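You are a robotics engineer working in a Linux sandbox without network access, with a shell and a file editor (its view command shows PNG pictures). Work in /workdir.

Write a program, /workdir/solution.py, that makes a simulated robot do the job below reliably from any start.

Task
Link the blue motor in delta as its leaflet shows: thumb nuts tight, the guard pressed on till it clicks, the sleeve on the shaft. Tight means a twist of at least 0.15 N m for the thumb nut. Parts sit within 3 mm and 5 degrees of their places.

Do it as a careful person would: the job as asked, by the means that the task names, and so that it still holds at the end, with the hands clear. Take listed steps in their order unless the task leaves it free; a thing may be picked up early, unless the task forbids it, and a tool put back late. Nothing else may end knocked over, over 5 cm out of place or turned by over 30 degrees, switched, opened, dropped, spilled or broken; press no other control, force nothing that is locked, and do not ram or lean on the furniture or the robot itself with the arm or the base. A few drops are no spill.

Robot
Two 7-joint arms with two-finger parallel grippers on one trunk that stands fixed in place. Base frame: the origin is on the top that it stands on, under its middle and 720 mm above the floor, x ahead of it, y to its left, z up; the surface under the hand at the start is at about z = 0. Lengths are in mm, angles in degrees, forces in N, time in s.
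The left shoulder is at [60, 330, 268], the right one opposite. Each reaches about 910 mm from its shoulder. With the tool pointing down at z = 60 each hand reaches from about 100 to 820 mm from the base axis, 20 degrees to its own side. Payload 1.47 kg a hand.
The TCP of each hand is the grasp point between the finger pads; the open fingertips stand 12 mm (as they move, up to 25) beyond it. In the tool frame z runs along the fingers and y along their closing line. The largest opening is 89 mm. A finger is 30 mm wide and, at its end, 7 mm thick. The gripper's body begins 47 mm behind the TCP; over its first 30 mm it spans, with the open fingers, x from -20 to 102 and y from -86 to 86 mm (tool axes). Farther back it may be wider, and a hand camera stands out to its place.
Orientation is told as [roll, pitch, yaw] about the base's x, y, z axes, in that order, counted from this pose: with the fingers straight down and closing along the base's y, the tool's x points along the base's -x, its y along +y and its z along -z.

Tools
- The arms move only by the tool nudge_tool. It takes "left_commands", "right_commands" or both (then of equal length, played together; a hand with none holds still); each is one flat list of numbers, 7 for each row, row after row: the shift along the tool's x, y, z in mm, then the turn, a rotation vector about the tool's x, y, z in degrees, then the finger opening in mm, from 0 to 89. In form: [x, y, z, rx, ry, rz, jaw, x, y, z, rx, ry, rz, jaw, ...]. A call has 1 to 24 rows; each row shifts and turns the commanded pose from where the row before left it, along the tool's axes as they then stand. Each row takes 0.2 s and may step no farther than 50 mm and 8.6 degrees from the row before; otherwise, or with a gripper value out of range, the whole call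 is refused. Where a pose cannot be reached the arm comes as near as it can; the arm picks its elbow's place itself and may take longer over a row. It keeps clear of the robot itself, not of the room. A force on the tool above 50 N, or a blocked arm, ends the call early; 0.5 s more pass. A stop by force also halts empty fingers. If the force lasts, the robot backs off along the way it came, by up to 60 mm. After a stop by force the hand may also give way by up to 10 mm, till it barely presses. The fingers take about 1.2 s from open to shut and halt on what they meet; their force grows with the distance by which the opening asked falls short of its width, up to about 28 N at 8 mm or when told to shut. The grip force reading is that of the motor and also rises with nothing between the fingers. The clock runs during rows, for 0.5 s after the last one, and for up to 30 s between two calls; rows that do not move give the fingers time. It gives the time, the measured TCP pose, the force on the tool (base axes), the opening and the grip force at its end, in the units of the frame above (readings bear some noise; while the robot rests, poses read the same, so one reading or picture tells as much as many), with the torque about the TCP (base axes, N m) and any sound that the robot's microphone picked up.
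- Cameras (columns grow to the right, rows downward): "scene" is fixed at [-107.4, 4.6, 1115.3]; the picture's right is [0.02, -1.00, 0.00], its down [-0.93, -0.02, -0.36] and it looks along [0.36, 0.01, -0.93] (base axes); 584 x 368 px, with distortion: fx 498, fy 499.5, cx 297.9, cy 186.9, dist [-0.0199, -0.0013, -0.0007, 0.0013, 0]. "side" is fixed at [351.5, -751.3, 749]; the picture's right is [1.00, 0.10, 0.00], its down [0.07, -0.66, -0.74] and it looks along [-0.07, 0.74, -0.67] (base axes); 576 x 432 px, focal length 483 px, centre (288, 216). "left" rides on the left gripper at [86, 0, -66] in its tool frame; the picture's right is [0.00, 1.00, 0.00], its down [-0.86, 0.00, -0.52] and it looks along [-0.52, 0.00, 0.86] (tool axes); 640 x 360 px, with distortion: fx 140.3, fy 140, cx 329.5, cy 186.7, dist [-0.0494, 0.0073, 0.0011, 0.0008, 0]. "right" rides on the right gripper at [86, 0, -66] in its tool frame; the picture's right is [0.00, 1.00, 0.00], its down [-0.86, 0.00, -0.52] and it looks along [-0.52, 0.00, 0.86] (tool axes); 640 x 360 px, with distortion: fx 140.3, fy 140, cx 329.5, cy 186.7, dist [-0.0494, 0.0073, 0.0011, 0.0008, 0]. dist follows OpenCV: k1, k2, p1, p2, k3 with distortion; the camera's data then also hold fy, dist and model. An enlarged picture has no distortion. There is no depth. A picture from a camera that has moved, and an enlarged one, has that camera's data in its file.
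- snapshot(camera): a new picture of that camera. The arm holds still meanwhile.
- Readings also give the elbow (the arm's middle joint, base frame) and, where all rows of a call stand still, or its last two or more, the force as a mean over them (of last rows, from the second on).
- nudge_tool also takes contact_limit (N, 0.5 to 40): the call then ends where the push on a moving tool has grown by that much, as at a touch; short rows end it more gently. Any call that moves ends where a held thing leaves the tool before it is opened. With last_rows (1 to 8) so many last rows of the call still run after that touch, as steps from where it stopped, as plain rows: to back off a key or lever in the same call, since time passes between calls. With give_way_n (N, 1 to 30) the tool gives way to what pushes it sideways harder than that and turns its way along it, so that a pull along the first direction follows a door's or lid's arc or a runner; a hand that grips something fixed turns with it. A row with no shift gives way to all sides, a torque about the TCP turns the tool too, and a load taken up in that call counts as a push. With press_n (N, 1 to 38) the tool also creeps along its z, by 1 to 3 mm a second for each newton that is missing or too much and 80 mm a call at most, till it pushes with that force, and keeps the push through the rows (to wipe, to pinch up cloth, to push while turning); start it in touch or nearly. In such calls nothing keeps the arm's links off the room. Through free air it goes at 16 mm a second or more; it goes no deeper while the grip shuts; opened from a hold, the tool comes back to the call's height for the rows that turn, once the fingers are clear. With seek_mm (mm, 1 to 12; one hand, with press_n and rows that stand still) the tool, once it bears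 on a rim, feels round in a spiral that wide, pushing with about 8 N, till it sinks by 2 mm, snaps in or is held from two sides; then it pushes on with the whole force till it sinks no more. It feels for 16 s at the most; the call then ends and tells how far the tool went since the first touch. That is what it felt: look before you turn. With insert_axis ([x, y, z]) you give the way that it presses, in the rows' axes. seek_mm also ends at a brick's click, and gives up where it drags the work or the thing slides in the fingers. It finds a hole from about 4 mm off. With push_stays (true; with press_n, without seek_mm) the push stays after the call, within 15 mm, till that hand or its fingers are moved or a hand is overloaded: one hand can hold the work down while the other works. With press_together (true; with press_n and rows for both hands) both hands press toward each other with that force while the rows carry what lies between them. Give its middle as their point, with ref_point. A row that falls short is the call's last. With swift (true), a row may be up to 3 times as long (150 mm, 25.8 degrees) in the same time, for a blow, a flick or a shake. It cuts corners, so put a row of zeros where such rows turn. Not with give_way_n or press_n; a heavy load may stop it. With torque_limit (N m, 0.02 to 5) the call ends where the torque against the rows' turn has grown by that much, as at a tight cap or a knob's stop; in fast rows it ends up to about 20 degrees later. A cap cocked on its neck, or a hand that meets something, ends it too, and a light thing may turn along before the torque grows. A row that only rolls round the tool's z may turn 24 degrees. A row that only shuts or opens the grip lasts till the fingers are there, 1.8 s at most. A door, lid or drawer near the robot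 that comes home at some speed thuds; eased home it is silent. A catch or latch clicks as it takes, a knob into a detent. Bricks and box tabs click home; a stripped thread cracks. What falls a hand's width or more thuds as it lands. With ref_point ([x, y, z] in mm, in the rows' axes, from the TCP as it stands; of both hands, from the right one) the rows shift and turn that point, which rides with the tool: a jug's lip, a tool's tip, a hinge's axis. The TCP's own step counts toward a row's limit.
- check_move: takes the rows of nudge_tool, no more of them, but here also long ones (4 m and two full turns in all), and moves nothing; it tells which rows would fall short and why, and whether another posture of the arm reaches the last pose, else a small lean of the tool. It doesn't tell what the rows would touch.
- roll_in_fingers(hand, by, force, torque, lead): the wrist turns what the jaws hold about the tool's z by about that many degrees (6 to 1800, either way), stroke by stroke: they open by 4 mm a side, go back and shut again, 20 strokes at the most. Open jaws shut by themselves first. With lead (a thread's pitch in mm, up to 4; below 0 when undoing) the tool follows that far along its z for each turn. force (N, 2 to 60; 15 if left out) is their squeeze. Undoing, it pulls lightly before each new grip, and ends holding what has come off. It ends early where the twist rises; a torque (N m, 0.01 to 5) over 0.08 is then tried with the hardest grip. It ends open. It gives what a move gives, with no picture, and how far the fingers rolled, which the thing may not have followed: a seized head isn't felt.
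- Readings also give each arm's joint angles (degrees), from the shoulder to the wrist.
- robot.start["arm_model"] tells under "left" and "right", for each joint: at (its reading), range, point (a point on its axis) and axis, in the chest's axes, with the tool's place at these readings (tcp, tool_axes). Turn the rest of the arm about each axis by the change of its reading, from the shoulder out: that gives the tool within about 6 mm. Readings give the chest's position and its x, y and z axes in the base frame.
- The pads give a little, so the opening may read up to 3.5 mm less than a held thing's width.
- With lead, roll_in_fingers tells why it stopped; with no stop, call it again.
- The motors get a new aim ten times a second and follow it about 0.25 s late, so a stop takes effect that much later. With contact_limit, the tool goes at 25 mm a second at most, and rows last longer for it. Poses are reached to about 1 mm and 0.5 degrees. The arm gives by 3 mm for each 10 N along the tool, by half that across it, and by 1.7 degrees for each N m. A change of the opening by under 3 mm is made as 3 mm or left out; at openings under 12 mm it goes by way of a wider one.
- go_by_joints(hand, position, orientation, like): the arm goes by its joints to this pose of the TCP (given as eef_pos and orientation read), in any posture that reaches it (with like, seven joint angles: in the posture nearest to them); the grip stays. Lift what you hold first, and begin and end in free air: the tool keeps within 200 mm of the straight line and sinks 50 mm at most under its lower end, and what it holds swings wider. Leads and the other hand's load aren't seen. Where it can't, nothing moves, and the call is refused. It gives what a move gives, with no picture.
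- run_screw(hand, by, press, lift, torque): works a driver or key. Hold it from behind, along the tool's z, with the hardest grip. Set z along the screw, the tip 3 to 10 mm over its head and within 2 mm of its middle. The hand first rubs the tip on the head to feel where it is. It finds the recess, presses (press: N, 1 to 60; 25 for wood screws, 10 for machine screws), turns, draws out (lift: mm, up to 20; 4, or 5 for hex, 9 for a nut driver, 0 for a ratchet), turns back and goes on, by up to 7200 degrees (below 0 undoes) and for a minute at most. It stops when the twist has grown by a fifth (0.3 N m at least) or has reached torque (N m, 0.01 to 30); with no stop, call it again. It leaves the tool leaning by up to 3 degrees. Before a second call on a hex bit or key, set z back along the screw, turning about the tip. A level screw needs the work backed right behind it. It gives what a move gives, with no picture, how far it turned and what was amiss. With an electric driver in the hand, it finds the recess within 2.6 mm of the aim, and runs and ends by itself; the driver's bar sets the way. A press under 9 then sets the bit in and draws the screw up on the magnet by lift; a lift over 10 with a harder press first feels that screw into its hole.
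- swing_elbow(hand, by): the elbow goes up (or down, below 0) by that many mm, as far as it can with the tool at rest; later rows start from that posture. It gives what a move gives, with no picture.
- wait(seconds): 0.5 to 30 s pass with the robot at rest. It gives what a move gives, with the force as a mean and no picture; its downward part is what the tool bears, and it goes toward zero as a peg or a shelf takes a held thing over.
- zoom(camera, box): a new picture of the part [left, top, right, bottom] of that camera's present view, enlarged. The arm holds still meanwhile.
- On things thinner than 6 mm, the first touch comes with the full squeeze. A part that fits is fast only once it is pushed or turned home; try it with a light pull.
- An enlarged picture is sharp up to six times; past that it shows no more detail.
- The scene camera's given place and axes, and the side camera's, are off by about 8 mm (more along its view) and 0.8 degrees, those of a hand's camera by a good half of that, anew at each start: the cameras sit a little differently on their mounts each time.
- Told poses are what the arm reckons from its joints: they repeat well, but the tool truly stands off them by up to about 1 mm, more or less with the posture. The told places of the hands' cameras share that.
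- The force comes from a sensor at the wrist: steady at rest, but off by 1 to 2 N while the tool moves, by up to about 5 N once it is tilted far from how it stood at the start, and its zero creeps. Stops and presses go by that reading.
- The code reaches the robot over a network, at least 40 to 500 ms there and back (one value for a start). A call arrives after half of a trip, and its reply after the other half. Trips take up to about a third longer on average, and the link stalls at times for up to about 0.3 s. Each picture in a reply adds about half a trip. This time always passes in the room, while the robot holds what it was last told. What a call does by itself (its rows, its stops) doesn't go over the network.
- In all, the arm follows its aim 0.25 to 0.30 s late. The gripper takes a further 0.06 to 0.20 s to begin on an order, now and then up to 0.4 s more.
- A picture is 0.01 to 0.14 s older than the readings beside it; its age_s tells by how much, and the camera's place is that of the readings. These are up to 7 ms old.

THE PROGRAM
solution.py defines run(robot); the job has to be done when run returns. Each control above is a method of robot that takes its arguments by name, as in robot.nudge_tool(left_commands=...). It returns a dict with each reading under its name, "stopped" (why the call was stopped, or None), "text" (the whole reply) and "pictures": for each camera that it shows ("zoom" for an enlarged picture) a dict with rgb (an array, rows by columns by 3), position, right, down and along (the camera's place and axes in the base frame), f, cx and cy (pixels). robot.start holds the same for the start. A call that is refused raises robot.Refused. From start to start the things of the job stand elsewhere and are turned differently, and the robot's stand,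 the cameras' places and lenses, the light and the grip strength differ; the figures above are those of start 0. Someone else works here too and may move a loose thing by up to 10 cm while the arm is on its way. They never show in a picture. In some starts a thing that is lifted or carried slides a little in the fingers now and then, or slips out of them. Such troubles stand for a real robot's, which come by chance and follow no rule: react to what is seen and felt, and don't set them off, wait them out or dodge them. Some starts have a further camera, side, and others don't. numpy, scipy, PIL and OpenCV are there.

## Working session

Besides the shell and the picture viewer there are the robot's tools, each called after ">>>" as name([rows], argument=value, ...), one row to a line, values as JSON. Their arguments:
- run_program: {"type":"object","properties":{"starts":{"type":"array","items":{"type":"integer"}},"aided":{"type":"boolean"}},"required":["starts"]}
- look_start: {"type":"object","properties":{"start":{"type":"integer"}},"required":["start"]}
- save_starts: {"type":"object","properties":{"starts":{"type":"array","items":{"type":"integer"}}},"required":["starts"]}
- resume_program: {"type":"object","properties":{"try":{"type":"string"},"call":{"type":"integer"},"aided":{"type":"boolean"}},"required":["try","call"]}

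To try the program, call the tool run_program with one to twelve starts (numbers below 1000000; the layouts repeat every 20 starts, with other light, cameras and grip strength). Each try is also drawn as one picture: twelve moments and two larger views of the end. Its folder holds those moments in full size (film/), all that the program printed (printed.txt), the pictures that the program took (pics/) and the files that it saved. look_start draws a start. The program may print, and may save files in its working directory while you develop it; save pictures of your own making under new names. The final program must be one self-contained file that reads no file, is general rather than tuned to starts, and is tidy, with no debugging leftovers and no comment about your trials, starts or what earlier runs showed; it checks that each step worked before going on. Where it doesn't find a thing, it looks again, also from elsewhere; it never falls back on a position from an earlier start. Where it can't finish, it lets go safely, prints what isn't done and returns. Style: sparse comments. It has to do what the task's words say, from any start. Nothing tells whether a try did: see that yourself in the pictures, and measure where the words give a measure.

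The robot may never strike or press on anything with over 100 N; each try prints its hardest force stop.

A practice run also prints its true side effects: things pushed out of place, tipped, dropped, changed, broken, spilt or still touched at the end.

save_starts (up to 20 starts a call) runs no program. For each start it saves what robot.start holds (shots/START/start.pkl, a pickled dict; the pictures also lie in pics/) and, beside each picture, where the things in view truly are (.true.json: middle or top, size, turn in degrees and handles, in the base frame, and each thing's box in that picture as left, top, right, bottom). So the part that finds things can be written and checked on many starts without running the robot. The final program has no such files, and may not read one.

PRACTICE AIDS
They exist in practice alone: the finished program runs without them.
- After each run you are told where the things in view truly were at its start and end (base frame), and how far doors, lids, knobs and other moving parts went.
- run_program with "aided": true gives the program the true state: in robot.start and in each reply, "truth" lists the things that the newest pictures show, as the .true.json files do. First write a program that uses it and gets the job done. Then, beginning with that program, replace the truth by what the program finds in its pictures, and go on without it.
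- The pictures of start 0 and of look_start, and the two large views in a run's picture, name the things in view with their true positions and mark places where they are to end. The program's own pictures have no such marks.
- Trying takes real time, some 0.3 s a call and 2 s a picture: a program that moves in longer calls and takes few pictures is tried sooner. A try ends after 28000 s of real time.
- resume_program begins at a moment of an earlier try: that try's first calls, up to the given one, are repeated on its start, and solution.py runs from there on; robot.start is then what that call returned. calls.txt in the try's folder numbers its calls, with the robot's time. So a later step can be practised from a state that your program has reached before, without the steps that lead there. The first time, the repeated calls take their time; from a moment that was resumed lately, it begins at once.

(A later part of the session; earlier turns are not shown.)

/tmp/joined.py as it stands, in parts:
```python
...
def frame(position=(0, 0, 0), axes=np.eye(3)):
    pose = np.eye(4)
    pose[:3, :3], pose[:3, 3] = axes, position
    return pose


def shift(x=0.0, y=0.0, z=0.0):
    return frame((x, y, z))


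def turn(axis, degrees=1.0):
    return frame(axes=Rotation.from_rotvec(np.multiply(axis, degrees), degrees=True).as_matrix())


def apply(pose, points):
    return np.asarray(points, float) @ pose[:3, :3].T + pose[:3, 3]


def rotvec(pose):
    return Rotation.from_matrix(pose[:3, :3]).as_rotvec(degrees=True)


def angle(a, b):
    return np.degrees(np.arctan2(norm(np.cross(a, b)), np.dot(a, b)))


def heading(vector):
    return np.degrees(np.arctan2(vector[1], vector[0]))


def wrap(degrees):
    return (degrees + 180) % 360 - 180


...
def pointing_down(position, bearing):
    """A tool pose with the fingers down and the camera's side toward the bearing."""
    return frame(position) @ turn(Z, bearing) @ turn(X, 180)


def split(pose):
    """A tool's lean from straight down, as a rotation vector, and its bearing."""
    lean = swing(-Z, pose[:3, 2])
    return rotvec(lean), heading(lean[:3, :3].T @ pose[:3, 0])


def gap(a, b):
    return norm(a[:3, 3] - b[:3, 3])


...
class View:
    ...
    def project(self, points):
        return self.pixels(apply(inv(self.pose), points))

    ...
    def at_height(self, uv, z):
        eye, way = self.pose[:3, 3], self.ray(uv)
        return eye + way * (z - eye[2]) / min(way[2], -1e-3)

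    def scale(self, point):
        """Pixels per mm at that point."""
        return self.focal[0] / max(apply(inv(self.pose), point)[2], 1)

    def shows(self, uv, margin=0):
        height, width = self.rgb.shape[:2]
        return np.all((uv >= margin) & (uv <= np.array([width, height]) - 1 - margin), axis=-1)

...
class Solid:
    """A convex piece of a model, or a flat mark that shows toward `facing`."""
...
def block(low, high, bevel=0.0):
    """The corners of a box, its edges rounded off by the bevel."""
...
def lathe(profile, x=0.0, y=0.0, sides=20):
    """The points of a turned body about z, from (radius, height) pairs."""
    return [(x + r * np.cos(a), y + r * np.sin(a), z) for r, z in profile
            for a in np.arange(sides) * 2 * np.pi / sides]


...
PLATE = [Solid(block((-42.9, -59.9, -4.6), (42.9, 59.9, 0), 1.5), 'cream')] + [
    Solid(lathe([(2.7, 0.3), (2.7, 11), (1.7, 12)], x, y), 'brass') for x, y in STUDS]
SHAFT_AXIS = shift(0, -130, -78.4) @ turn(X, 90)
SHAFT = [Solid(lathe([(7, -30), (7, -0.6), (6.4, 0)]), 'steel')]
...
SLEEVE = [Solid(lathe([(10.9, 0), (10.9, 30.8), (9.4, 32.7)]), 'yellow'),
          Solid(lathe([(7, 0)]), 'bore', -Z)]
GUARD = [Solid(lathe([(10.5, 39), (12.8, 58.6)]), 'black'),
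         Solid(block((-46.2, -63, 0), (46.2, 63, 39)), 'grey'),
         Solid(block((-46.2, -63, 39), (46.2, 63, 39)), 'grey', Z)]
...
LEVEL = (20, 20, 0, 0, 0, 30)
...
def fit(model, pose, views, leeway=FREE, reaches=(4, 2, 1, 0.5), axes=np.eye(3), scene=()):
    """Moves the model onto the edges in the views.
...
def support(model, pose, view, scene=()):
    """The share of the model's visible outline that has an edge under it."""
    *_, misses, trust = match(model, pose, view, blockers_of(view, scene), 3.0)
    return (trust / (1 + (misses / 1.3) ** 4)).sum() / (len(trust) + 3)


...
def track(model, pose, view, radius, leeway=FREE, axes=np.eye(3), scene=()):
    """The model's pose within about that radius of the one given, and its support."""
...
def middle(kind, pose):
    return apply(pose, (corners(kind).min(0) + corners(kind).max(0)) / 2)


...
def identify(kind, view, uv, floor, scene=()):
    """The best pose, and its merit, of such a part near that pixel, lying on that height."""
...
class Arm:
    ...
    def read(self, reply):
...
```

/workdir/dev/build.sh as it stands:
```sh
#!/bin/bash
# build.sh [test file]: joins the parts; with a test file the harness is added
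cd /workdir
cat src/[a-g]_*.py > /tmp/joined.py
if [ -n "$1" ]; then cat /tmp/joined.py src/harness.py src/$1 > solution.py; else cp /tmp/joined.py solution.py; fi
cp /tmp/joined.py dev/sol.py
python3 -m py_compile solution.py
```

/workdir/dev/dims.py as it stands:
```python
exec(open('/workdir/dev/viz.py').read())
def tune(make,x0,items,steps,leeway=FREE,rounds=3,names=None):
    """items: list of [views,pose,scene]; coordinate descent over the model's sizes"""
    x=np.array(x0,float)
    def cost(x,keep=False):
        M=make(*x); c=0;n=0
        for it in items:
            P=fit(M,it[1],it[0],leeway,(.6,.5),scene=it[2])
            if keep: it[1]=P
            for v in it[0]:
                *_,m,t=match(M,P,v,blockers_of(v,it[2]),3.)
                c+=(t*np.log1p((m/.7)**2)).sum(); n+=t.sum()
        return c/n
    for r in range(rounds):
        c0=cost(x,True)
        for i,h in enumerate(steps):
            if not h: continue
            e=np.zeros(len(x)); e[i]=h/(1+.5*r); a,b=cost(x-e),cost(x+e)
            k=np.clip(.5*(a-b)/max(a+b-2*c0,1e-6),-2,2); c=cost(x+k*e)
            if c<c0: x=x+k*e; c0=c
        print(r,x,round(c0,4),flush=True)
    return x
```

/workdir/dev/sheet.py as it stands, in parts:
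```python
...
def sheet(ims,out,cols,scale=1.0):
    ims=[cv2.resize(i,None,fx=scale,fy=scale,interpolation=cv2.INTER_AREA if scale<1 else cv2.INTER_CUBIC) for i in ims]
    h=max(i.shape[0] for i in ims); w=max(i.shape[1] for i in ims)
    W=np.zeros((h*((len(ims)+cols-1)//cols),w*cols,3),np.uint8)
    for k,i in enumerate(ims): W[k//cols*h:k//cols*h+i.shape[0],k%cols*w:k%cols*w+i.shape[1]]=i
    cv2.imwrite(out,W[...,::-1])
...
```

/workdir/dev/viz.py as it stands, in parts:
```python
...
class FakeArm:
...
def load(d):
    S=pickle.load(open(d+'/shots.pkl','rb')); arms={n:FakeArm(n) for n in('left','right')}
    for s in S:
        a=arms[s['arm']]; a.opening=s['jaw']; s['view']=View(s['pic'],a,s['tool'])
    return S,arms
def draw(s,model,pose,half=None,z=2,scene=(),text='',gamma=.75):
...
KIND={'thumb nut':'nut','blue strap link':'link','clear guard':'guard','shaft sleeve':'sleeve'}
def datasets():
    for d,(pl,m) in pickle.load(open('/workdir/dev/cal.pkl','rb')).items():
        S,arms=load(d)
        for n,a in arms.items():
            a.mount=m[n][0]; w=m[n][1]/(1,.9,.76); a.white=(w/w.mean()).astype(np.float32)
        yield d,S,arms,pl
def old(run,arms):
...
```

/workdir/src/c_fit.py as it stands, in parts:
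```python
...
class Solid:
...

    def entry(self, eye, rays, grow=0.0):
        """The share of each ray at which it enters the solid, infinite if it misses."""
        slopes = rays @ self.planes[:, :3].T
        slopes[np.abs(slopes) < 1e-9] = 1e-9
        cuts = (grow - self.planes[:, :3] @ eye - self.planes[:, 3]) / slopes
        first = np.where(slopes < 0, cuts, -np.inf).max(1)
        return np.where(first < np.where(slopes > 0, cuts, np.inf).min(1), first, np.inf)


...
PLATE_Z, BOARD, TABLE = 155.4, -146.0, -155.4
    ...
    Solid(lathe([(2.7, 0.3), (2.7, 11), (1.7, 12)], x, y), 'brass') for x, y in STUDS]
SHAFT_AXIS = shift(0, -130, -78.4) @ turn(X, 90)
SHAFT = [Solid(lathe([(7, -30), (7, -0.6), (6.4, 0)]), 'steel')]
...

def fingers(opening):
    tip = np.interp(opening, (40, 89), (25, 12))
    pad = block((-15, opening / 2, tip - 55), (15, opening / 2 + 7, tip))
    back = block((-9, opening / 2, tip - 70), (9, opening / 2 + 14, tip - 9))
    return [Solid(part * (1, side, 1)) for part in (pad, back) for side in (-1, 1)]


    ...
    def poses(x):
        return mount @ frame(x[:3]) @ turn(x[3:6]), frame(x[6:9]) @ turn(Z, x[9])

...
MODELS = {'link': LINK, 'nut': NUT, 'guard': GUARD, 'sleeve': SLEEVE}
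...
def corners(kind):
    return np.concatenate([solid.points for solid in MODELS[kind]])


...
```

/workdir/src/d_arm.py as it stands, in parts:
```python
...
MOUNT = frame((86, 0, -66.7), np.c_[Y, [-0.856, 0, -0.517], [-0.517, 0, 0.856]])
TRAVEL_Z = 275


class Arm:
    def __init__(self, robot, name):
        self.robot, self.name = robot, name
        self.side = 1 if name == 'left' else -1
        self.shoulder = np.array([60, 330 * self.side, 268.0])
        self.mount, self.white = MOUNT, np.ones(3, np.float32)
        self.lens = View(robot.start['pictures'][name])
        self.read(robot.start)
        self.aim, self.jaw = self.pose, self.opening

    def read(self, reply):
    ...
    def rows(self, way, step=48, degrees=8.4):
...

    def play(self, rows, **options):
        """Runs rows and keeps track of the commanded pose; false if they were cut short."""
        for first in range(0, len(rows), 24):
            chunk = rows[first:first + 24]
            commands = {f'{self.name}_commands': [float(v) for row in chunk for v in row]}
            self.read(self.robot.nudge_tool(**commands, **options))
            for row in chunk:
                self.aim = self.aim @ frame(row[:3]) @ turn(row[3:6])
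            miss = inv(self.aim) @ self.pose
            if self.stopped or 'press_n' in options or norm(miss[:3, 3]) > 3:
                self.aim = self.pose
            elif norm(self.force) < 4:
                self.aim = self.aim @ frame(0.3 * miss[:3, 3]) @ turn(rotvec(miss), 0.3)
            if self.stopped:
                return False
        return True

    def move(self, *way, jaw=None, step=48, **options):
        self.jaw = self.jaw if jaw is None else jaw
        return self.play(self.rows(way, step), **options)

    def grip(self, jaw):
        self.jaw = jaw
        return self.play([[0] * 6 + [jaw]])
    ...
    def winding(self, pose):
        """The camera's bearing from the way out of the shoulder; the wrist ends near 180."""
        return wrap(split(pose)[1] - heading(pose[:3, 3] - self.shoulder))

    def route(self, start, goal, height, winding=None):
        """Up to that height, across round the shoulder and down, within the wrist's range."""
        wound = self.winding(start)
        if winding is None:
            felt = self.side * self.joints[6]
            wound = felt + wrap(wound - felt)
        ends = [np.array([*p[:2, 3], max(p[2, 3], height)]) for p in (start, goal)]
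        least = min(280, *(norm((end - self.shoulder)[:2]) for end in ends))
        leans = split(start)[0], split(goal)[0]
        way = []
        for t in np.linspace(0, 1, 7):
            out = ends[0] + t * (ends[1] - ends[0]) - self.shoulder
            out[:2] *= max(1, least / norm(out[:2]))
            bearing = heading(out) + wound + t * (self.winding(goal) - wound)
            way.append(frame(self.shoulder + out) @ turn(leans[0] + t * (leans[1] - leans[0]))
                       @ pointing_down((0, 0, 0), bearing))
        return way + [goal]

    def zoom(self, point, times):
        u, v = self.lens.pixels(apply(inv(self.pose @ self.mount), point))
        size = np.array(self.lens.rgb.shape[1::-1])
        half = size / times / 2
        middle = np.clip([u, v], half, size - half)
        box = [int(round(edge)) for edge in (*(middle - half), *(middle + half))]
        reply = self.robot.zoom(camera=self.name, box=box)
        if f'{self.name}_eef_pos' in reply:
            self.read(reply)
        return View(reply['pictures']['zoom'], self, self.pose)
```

View /tmp/a.png

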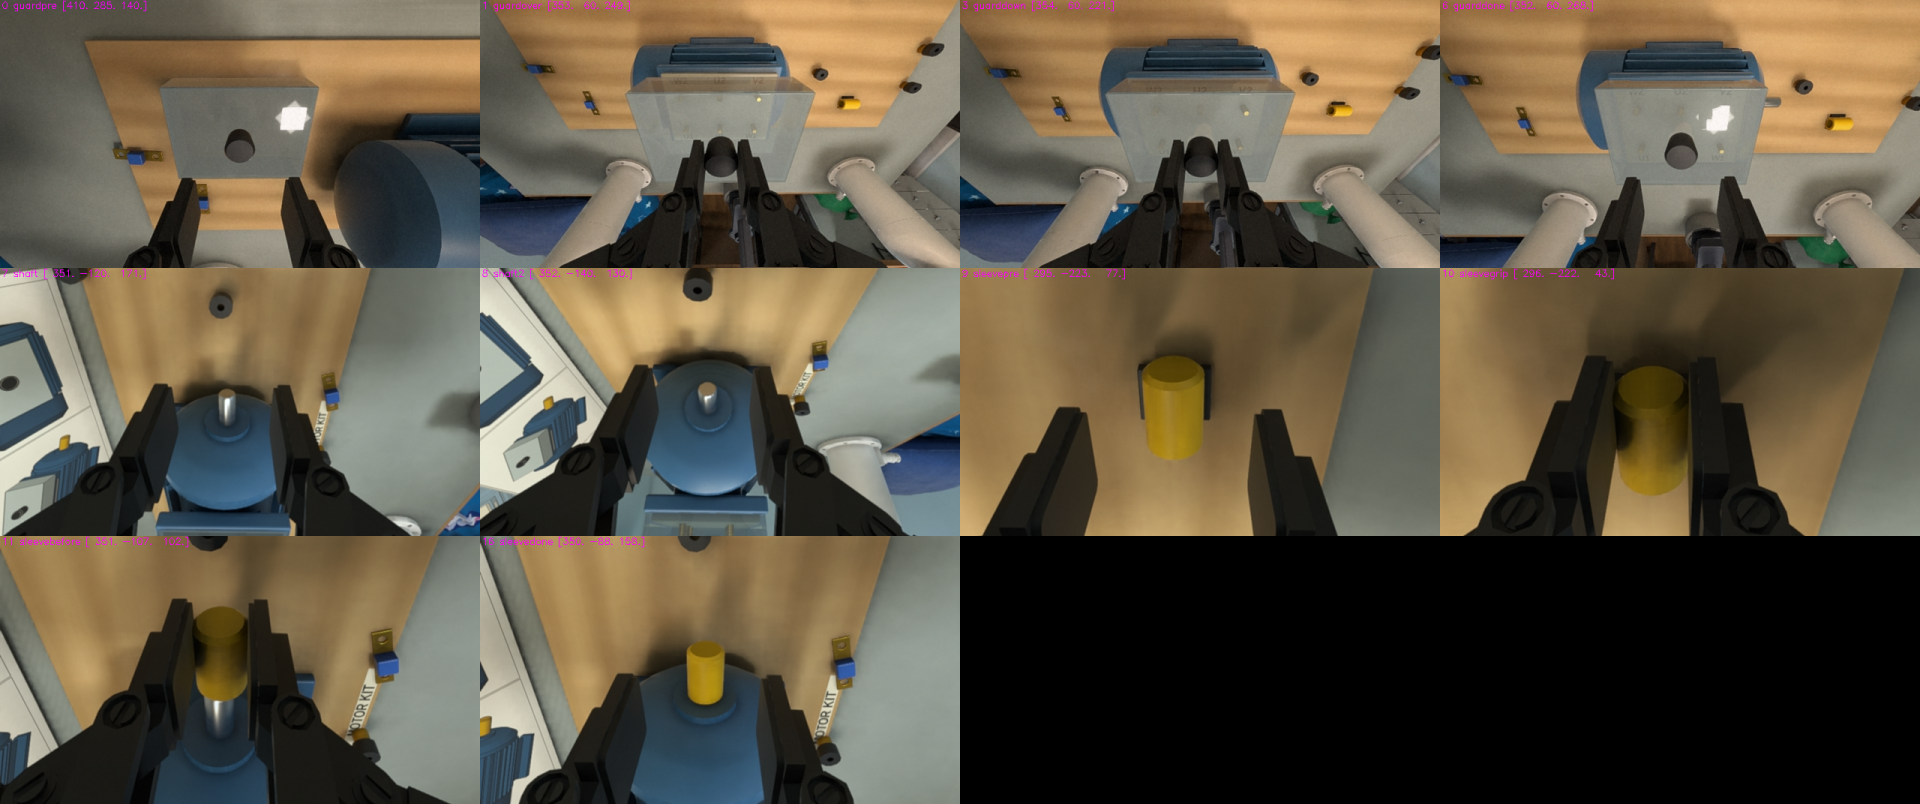

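```bash
cd /workdir; cat > /tmp/t.py <<'EOF'
exec(open('/workdir/dev/dims.py').read())
m,pl=pickle.load(open('/tmp/s0.pkl','rb')); arms={n:FakeArm(n) for n in m}
for n,a in arms.items(): a.mount,a.white=m[n]
S9=old('009',arms); S3=old('003',arms); S8=old('008',arms); S6=old('006',arms)
ims=[]
G=frame((410,285,9.4))
gv=[S9[0]]+[s for s in S3+S6 if s['arm']=='left' and s['view'].shows(s['view'].project([410,285,50]),30)]
G=fit(GUARD,G,[s['view'] for s in gv],LEVEL); print(len(gv),G[:3,3],[round(support(GUARD,G,s['view']),2) for s in gv])
def guard(r0,r1,h,H,a,b,a0,b0):
    return [Solid(lathe([(r0,h),(r1,H)]),'black'),Solid(np.r_[block((-a-a0,-b-b0,0),(a+a0,b+b0,0)),block((-a,-b,h),(a,b,h))],'grey'),Solid(block((-a,-b,h),(a,b,h)),'grey',Z)]
it=[[[s['view'] for s in gv[:4]],G,()]]
x=tune(guard,[10.5,12.8,39,58.6,46.2,63,0,0],it,[.5,.3,.6,.6,.3,.3,.3,.3],LEVEL,5)
for s in gv[:2]: ims.append(draw(s,guard(*x),it[0][1],150,2))
P,su=track(guard(*x),frame((353,60,149.5)),S9[3]['view'],10); print('mounted',P[:3,3],rotvec(P),su); ims.append(draw(S9[3],guard(*x),P,150,2))
# shaft
for d,S,ar,p in datasets():
    for n in ar:
        vs=[s['view'] for s in S if s['arm']==n and s['tag'] in('cal','survey')]
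        sc=[([Solid(lathe([(66,-240),(66,-45),(20,-31)]))],p[n]@SHAFT_AXIS),(PLATE[:1],p[n])]
        P=fit(SHAFT,p[n]@SHAFT_AXIS,vs,(5,5,5,0,0,0),scene=sc)
        if n=='right': print((inv(p[n])@P)[:3,3],end='')
print()
vs=[s['view'] for s in S9[4:6]]; P=fit(SHAFT,frame((351,-70,77))@turn(X,90),vs,(5,5,5,0,0,3),(4,3,2,1,.5)); print('shaft',P[:3,3]); ims.append(draw(S9[4],SHAFT,P,50,6))
P=fit(SLEEVE,frame((296,-195,20.8))@turn(X,90),[S9[6]['view'],S3[0]['view'] ][:1],LEVEL); print(P[:3,3],middle('sleeve',P)); ims.append(draw(S9[6],SLEEVE,P,100,3))
P=fit(SLEEVE,frame((351,-42,77))@turn(X,90),[S9[-1]['view']],(5,5,0,0,0,3)); print('on',P[:3,3],middle('sleeve',P)); ims.append(draw(S9[-1],SLEEVE,P,100,3))
sheet(ims,'/tmp/a.png',3,.8)
L=[];N=[]
for s in S3+S8:
    for t in S8[0]['truth']:
        k=KIND.get(t['name']); v=s['view']
        if k in('link','nut') and v.shows(v.project(t['centre']),60) and v.scale(t['centre'])>3:
            P,mm=identify(k,v,v.project(t['centre']),9.4)
            if mm>.55:
                c=middle(k,P); print(k,c-t['centre'],round(angle(P[:3,2],Z),1),round(mm,2)); P=frame(v.at_height(v.project(P[:3,3]),9.4),turn(Z,heading(P[:3,0]))[:3,:3])
                (L if k=='link' else N).append([[v],P,()])
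def link(a,b,h,bv,L,W,t,r,z):
    return [Solid(block((-a,-b,z),(a,b,h),bv),'blue'),Solid(block((-L,-W,0),(L,W,t)),'brass')]+[Solid(lathe([(r,t/2)],x),'brass',way,True) for x in(-20,20) for way in(Z,-Z)]
tune(link,[8,7.45,10.9,1.7,28,7.1,1.4,3.1,1.4],L,[.15,.15,.3,.3,.15,.15,.3,.15,.3],LEVEL)
def nut(R,R2,z,h,r,b):
    return [Solid(lathe([(R,z),(R2,h)],sides=24),'black'),Solid(lathe([(r,0),(r,z)]),'brass'),Solid(lathe([(b,h)]),'bore',Z)]
tune(nut,[10.2,10.25,11,23,7.3,3.1],N,[.15,.15,.4,.4,.2,.15],LEVEL)
EOF
python3 /tmp/t.py
```

```text
Traceback (most recent call last):
  File "/tmp/t.py", line 4, in <module>
    S9=old('009',arms); S3=old('003',arms); S8=old('008',arms); S6=old('006',arms)
                           ~~~^^^^^^^^^^^^
  File "<string>", line 47, in old
FileNotFoundError: [Errno 2] No such file or directory: '/workdir/runs/003_start0/log.pkl'
```

View /tmp/a.png

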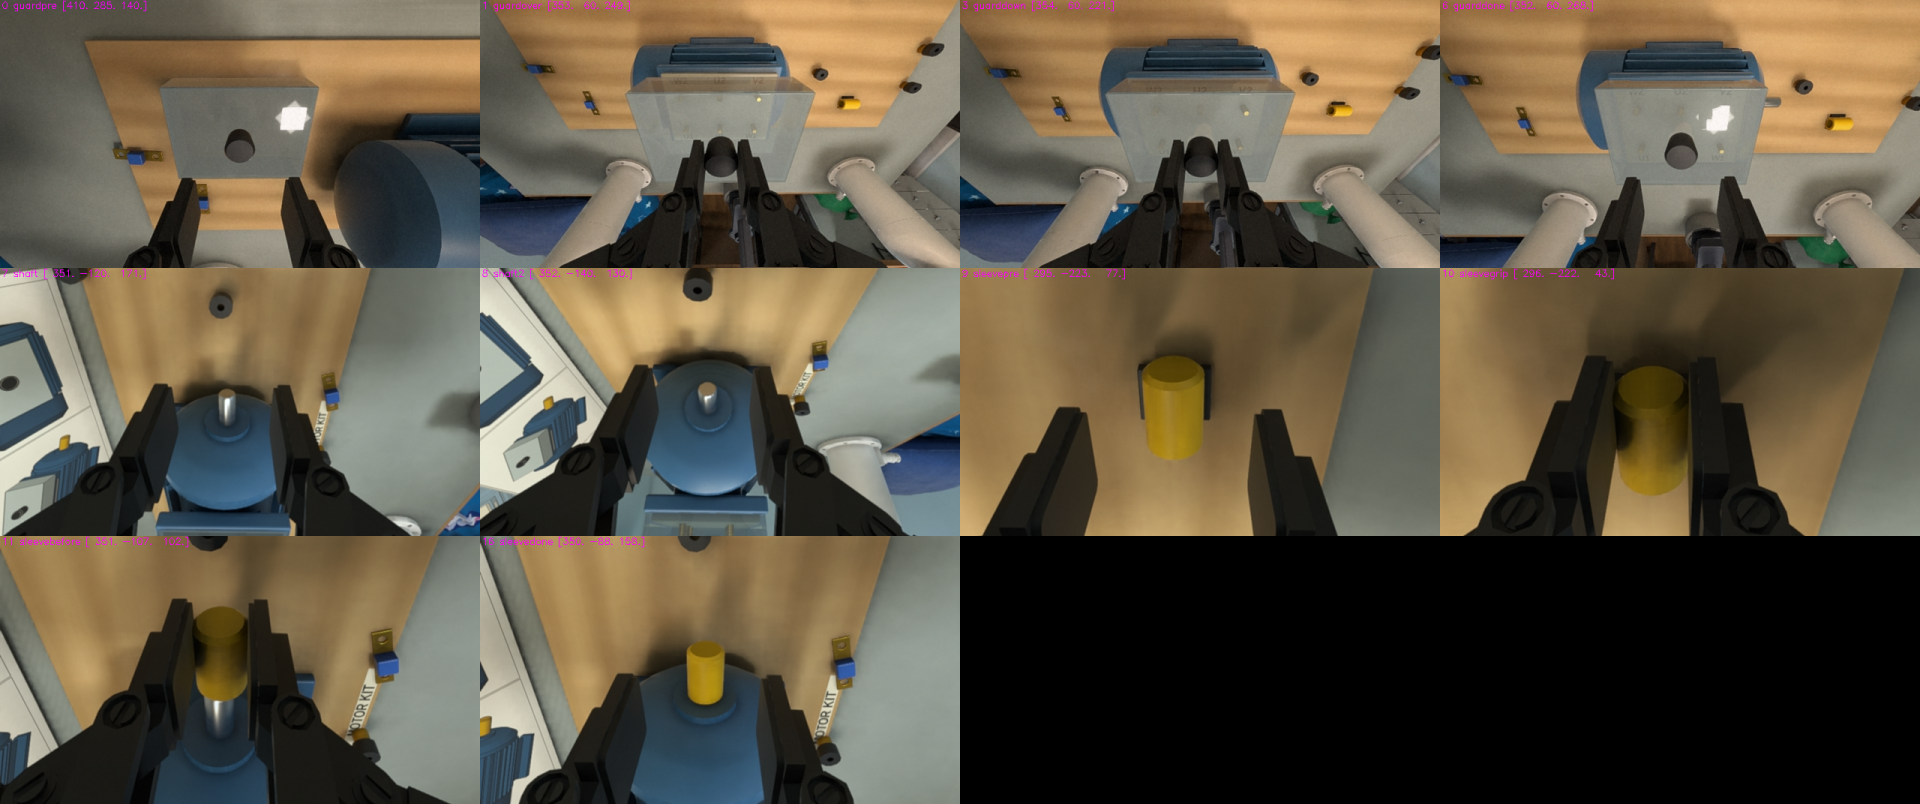

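```bash
cd /workdir; sed -i "s/S3=old('003',arms)/S3=[]/; s/\[S9\[6\]\['view'\],S3\[0\]\['view'\] \]\[:1\]/[S9[6]['view']]/" /tmp/t.py; python3 /tmp/t.py
```

```text
7 [409.74 284.68   9.4 ] [np.float64(0.42), np.float64(0.51), np.float64(0.49), np.float64(0.64), np.float64(0.76), np.float64(0.44), np.float64(0.51)]
0 [11.33 12.2  37.8  57.4  46.2  62.87  0.6   0.  ] 0.6062
1 [10.66 12.2  37.   56.6  46.33 63.27  0.2  -0.4 ] 0.3467
2 [10.66 12.28 36.75 56.6  46.47 63.27  0.2  -0.52] 0.2953
3 [10.52 12.52 36.58 56.28 46.47 63.37  0.2  -0.5 ] 0.2628
4 [10.34 12.52 36.5  56.47 46.5  63.39  0.2  -0.5 ] 0.2505
mounted [352.81  59.65 149.77] [ 0.05  0.43 -0.19] 0.9383705720155583
[  -0.06 -129.88  -79.04][  -0.39 -130.2   -79.08][   0.05 -129.6   -79.52][  -0.49 -129.87  -79.18][   0.54 -129.35  -79.16][  -0.52 -129.09  -79.66][  -1.02 -130.19  -77.97][   0.74 -129.27  -78.86][  -0.56 -129.63  -79.01][  -0.15 -129.77  -78.63]
shaft [353.73 -69.73  77.38]
[ 296.52 -195.69   20.8 ] [ 296.22 -212.03   20.8 ]
on [351.26 -40.77  77.  ] [351.13 -57.12  77.  ]
link [-0.73  0.19 -0.53] 0.0 0.89
link [-0.85  0.04 -0.56] 0.0 0.85
link [-0.18  2.58 -3.39] 0.0 0.81
link [-0.18  0.63 -0.84] 0.0 0.82
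link [-0.39  0.74 -0.88] 0.0 0.92
link [-0.25  0.47 -0.5 ] 0.0 0.86
nut [ 0.23 -0.14  0.01] 0.0 0.96
nut [0.76 0.07 0.25] 0.0 0.96
0 [ 7.91  7.24 11.02  1.59 27.94  6.8   1.57  3.08  1.61] 0.4316
1 [ 7.88  7.3  10.92  1.52 27.86  6.94  1.57  3.08  1.8 ] 0.326
2 [ 7.92  7.3  10.92  1.5  27.87  6.94  1.58  3.08  1.82] 0.318
0 [10.27 10.25 11.   23.03  7.3   3.17] 0.16
1 [10.26 10.25 11.01 23.03  7.3   3.17] 0.1595
2 [10.26 10.25 11.01 23.03  7.3   3.17] 0.1595
```

```bash
cd /workdir; python3 - <<'EOF'
p='src/c_fit.py'; s=open(p).read()
a=s.index("SHAFT_AXIS = "); b=s.index("def fingers")
s=s[:a]+'''SHAFT_TIP = shift(0, -129.8, -79) @ turn(X, 90)
SHAFT = [Solid(lathe([(7, -29), (7, -0.6), (6.4, 0)]), 'steel')]
LINK = [Solid(block((-7.95, -7.35, 1.7), (7.95, 7.35, 10.9), 1.5), 'blue'),
        Solid(block((-27.9, -7, 0), (27.9, 7, 1.7)), 'brass')] + [
    Solid(lathe([(3.1, 0.85)], x), 'brass', way, True) for x in (-20, 20) for way in (Z, -Z)]
NUT = [Solid(lathe([(10.25, 11), (10.25, 23)], sides=24), 'black'),
       Solid(lathe([(7.3, 0), (7.3, 11)]), 'brass'),
       Solid(lathe([(3.15, 23)]), 'bore', Z), Solid(lathe([(3, 0)]), 'bore', -Z)]
SLEEVE = [Solid(lathe([(10.9, 0), (10.9, 30.8), (9.4, 32.7)]), 'yellow'),
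          Solid(lathe([(7, 0)]), 'bore', -Z)]
GUARD = [Solid(lathe([(10.4, 36), (12.7, 56)]), 'black'),
         Solid(block((-46.5, -63.5, 0), (46.5, 63.5, 36)), 'grey'),
         Solid(block((-46.5, -63.5, 36), (46.5, 63.5, 36)), 'grey', Z)]
SHEET = block((0, -210, 0), (190, 210, 0))
SHEET[:, 2] = SHEET[:, 0] * 265 / 190
LEAFLET = [Solid(SHEET, 'cream', Z - X)]


'''+s[b:]
s=s.replace('''    def entry(self''','''    def distance(self, points):
        return (points @ self.planes[:, :3].T + self.planes[:, 3]).max(-1)

    def entry(self''')
open(p,'w').write(s)

p='src/d_arm.py'; s=open(p).read()
a=s.index("    def play("); b=s.index("    def move(")
s=s[:a]+'''    def play(self, rows, **options):
        """Runs rows and keeps track of the commanded pose; false if they were cut short."""
        for first in range(0, len(rows), 24):
            chunk = rows[first:first + 24]
            commands = {f'{self.name}_commands': [float(v) for row in chunk for v in row]}
            self.read(self.robot.nudge_tool(**commands, **options))
            for row in chunk:
                self.aim = self.aim @ frame(row[:3]) @ turn(row[3:6])
            miss = inv(self.aim) @ self.pose
            load = self.pose[:3, :3].T @ (self.force - self.rest)
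            if self.stopped or 'press_n' in options:
                self.aim, self.adrift = self.pose @ frame(-GIVE * load), True
            elif norm(load) < 4 or not self.touching:
                gain = 1 if self.adrift or norm(miss[:3, 3]) > 3 else 0.3
                self.aim = self.aim @ frame(gain * miss[:3, 3]) @ turn(rotvec(miss), gain)
                self.adrift = False
            if self.stopped:
                return False
            if not self.touching and not options:
                self.rest = self.force
        return True

'''+s[b:]
s=s.replace("TRAVEL_Z = 275\n","GIVE = np.array([0.15, 0.15, 0.3])\nTRAVEL_Z = 275\n")
s=s.replace("        self.aim, self.jaw = self.pose, self.opening\n","        self.aim, self.jaw, self.rest = self.pose, self.opening, self.force\n        self.adrift = self.touching = False\n")
a=s.index("    def route("); b=s.index("    def zoom(")
s=s[:a]+'''    def comfort(self, pose):
        """A rough cost of the posture for that pose, infinite where it is out of reach."""
        stretch = norm(apply(pose, WRIST) - self.shoulder)
        if not 185 < stretch < 730:
            return np.inf
        return (max(0, 300 - stretch) + max(0, stretch - 600)) / 150 + stretch / 3000 \\
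            + (self.winding(pose) / 170) ** 4

    def route(self, goal, height):
        """Up to that height, across round the shoulder and down, within the wrist's range."""
        start, felt = self.aim, self.side * self.joints[6]
        wound = felt + wrap(self.winding(start) - felt)
        unwind = self.winding(goal) - wound
        ends = [np.array([*pose[:2, 3], max(pose[2, 3], height)]) for pose in (start, goal)]
        least = min(280, *(norm((end - self.shoulder)[:2]) for end in ends))
        leans = split(start)[0], split(goal)[0]
        way = []
        for t in np.linspace(0, 1, int(max(abs(unwind) / 48, norm(ends[1] - ends[0]) / 140)) + 2):
            out = ends[0] + t * (ends[1] - ends[0]) - self.shoulder
            out[:2] *= max(1, least / norm(out[:2]))
            way.append(frame(self.shoulder + out) @ turn(leans[0] + t * (leans[1] - leans[0]))
                       @ pointing_down((0, 0, 0), heading(out) + wound + t * unwind))
        way = way[gap(way[0], start) < 1:]
        return way + [goal] * bool(gap(way[-1], goal) > 0.01)

'''+s[b:]
s=s.replace("GIVE = ","WRIST = (0, 0, -247)\nGIVE = ")
s=s.replace('''        if f'{self.name}_eef_pos' in reply:
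            self.read(reply)
''','')
open(p,'w').write(s)
EOF
cat > src/e_room.py <<'EOF'
# ---------------------------------------------------------------- room for the hand

MOTOR = [Solid(apply(turn(X, -90), lathe([(20, -100), (50, -91), (66, -74), (69, -60), (69, 100),
                                          (55, 112), (20, 116)], y=79, sides=16))),
         Solid(block((-48, -65, -60), (48, 65, -4))),
         Solid(block((-69, -62, BOARD), (69, 62, BOARD + 16))),
         Solid(apply(SHAFT_TIP, SHAFT[0].points))]
GROUND = [Solid(block((-125, -380, TABLE - 20), (135, 360, BOARD))),
          Solid(block((-900, -1200, TABLE - 300), (900, 1200, TABLE)))]
TRUNK = [Solid(lathe([(64, 0), (64, 16), (46, 150), (46, 220)], 60, y, 12)) for y in (-330, 330)]
TRUNK += [Solid(lathe([(46, 0), (46, 75)], sides=12)), Solid(block((-40, -26, 70), (78, 26, 92)))]
STAND = [Solid(np.r_[SHEET, SHEET * (1, 1, 0)])]
WALL = [Solid(np.r_[SHEET, SHEET * (1, 1, 0)] * (1, 4, 1))]


def lattice(*axes):
    return np.array(list(itertools.product(*axes)), float)


def fingertip(opening):
    return np.interp(opening, (40, 89), (25, 12))


def finger_points(opening):
    half, tip = opening / 2, fingertip(opening)
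    points = np.r_[lattice((-13, -6.5, 0, 6.5, 13), (half, half + 7), [tip]),
                   lattice((-15, 15), (half, half + 7), tip - np.array([2, 9, 16, 26])),
                   lattice((-8, 0, 8), [half + 13.5], tip - np.array([9, 20]))]
    return np.r_[points, points * (1, -1, 1)]


def hand_points(opening):
    half, tip = opening / 2, fingertip(opening)
    knuckle = np.interp(opening, (21, 40, 89), (62, 66, 86))
    bends = np.array([(half + 14, tip - 30), (half + 26, tip - 38), (knuckle, -36), (knuckle, -55)])
    bends = np.r_[bends, (bends[1:] + bends[:-1]) / 2]
    parts = [finger_points(opening)]
    parts += [lattice((-17, 0, 17), (-y, y), [z]) for y, z in bends]
    for z in (-47, -70, -95, -125, -155):
        x = np.interp(z, (-155, -47), (37, 24))
        parts.append(lattice((-x, 0, x), np.linspace(-52, 52, 7), [z]))
    parts.append(lattice((-57, -40), (-17, 0, 17), (-82, -100, -120)))
    parts.append(lattice((68, 90, 110), (-20, 0, 20), (-57, -80, -104)))
    parts.append(lathe([(53, -160), (60, -190), (110, -215), (115, -270)], sides=16))
    return np.concatenate(parts)


def clearance(points, obstacles):
    """For each point, how much room it has beyond the margins of the obstacles."""
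    room = np.full(points.shape[:-1], 99.0)
    for solids, pose, margin in obstacles:
        local = apply(inv(pose), points)
        low, high = local.reshape(-1, 3).min(0) - 30, local.reshape(-1, 3).max(0) + 30
        for solid in solids:
            near = (solid.points.max(0) > low).all() and (solid.points.min(0) < high).all()
            if near and solid.planes is not None:
                room = np.minimum(room, solid.distance(local) - margin)
    return room


def sweep(points, poses, step=20):
    """The points at every stage of a way through the poses."""
    stages = [poses[0]]
    for start, goal in zip(poses, poses[1:]):
        spin = rotvec(inv(start) @ goal)
        for t in np.linspace(0, 1, int(max(gap(start, goal) / step, norm(spin) / 12)) + 2)[1:]:
            stages.append(frame(t * (goal - start)[:3, 3]) @ start @ turn(spin, t))
    return np.array([apply(stage, points) for stage in stages])


# ---------------------------------------------------------------- ways to hold a part

class Hold:
    """Two faces to close on: their normal, their distance, and points midway between them."""

    def __init__(self, axis, width, patch, depth, price=0.0):
        self.axis, self.width, self.patch = np.array(axis, float), width, patch
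        self.depth, self.price = depth, price


FACE = np.linspace(-6, 6, 5)
HOLDS = {'link': [Hold(Y, 14.8, lattice(FACE, [0], np.linspace(3.5, 9.5, 4)), 4.2),
                  Hold(X, 16, lattice([0], FACE, np.linspace(4.5, 9.5, 4)), 3.5, 0.2),
                  Hold(X, 56, lattice([0], np.linspace(-6, 6, 9), [0.85]), 5, 0.6)],
         'nut': [Hold(Y, 20.5, lattice([0], [0], np.linspace(12, 22, 9)), 6)],
         'sleeve': [Hold(Y, 21.8, lattice([0], [0], np.linspace(8, 30, 9)), 5)],
         'guard': [Hold(Y, 25.7, lattice([0], [0], np.linspace(47, 56, 5)), 10.5)]}
# Per angle from upright at which a part may be let go: the work still left, and the longest drop.
RELEASES = {'link': {0: (1, 7), 25: (1.3, 7), 45: (1.6, 6), 90: (4, 2)},
            'nut': {0: (1, 2), 10: (1.4, 1), 90: (3, 3), 180: (5, 1)},
            'sleeve': {90: (1, 2), 0: (3, 1), 180: (3, 1)},
            'guard': {0: (1, 2)}}


class Part:
    def __init__(self, kind, pose, view=None):
        self.kind, self.pose, self.view = kind, pose, view
        self.model, self.failures = MODELS[kind], 0

    @property
    def centre(self):
        return middle(self.kind, self.pose)


class Grasp:
    def __init__(self, tool, hold, held, cost):
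        self.tool, self.hold, self.held, self.cost = tool, hold, held, cost
        self.opening = hold.width + 10


def hand_axes(part, hold):
    """Tool orientations that close along the hold's axis."""
    axes = part.pose[:3, :3]
    closing = [axes @ hold.axis]
    if part.kind != 'link':
        level = np.cross(axes[:, 2], Z)
        if norm(level) > 0.5:
            closing = [level / norm(level)]
        else:
            closing = [axes @ apply(turn(Z, yaw), Y) for yaw in range(0, 180, 15)]
    elif 0.1 < abs(closing[0][2]) < 0.6:
        eased = closing[0] - Z * np.clip(closing[0][2], -0.17, 0.17)
        closing.append(eased / norm(eased))
    for way in closing:
        if abs(way[2]) > 0.6:
            continue
        down = way * way[2] - Z
        downs = [apply(turn(way, lean), down) for lean in
                 (0, -12, 12, -25, 25, -36, 36, -45, 45, -52, 52, -58, 58)]
        square = way * (way @ axes[:, 2]) - axes[:, 2]
        if 2 < angle(square, down) < 55:
            downs.append(square)
        for down, y in itertools.product(downs, (way, -way)):
            z = down / norm(down)
            yield np.c_[np.cross(y, z), y, z], angle(way, closing[0])


def releases(kind, held):
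    """Ways to put down a part held so: cost, longest drop, the tool above a floor at z = 0."""
    for lean, (left, drop) in RELEASES[kind].items():
        if kind == 'link' and lean and abs(held[1, 0]) < 0.7:
            continue
        for signed in {lean, wrap(-lean)}:
            tool = pointing_down((0, 0, 0), 0)
            tool = tool @ turn(Y, signed - np.degrees(np.arctan2(-held[0, 2], -held[2, 2])) * -1)
            if tool[2, 2] < -0.45:
                low = apply(tool @ held, corners(kind))[:, 2].min()
                yield left + 0.3 * (1 + tool[2, 2]), drop, shift(z=-low) @ tool


def release_height(tool, drop, opening):
    """How high the part has to be let go for the hand to clear the floor, or None."""
    lift = max(0.0, 1 - apply(tool, hand_points(opening))[:, 2].min())
    body = apply(tool, hand_points(opening)[len(finger_points(opening)):])
    return lift if lift <= drop and body[:, 2].min() + lift > 6 else None


EOF
cat > /tmp/t.py <<'EOF'
exec(open('/workdir/dev/viz.py').read())
ims=[]
for k,(d,S,arms,pl) in enumerate(datasets()):
    vs=[s for s in S if s['tag']=='survey']; M=pl['left']
    scene=[(MOTOR,M),(TRUNK,np.eye(4))]
    best=max(((sum(support(LEAFLET,P,s['view'],scene) for s in vs),P) for y in range(-200,201,25) for P in [fit(LEAFLET,M@shift(172,y,TABLE),[s['view'] for s in vs],(30,30,0,0,0,8),(20,14,10,6,4,2,2),scene=scene)]),key=lambda p:p[0])
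    t=[t for s in S for t in s['truth'] if t['name']=='motor leaflet'][0]
    print(d,round(best[0],2),apply(best[1],(96.5,0,0))[:2]-t['centre'][:2],round(heading(best[1][:3,0])-90-t['yaw'],1))
    if k in(3,5):
        for s in vs+[s for s in S if s['tag']=='cal'][2::5]:
            im=np.ascontiguousarray((255*(s['pic']['rgb']/255.)**.7).astype(np.uint8)); v=s['view']
            for solids,T in scene+[(GROUND[:1],M@shift(z=0)),(LEAFLET,best[1])]:
                for x in solids:
                    P=apply(T,x.points); P[:,2]=np.maximum(P[:,2],0)
                    if (apply(inv(v.pose),P)[:,2]>10).all(): cv2.polylines(im,[cv2.convexHull(v.project(P).astype(np.float32)).round().astype(np.int32)],True,(0,255,0))
            ims.append(im)
sheet(ims,'/tmp/a.png',3)
EOF
dev/build.sh t_collect.py; python3 /tmp/t.py
```

```text
runs/012_start15 1.15 [ 1.91 13.58] 0.2
runs/012_start7 1.05 [ 1.42 -2.77] -0.2
runs/013_start11 1.21 [ 4.23 13.33] 0.5
runs/013_start13 1.14 [-2.09 10.64] 3.6
runs/013_start14 1.29 [ 4.67 -1.09] 1.0
runs/013_start17 1.14 [ 0.37 11.45] 0.4
runs/013_start18 1.23 [1.   4.86] 0.3
runs/013_start2 1.18 [ 2.89 11.47] -0.2
runs/013_start4 1.09 [-1.12  7.58] 1.1
runs/013_start8 1.28 [ 1.34 14.21] 0.3
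```

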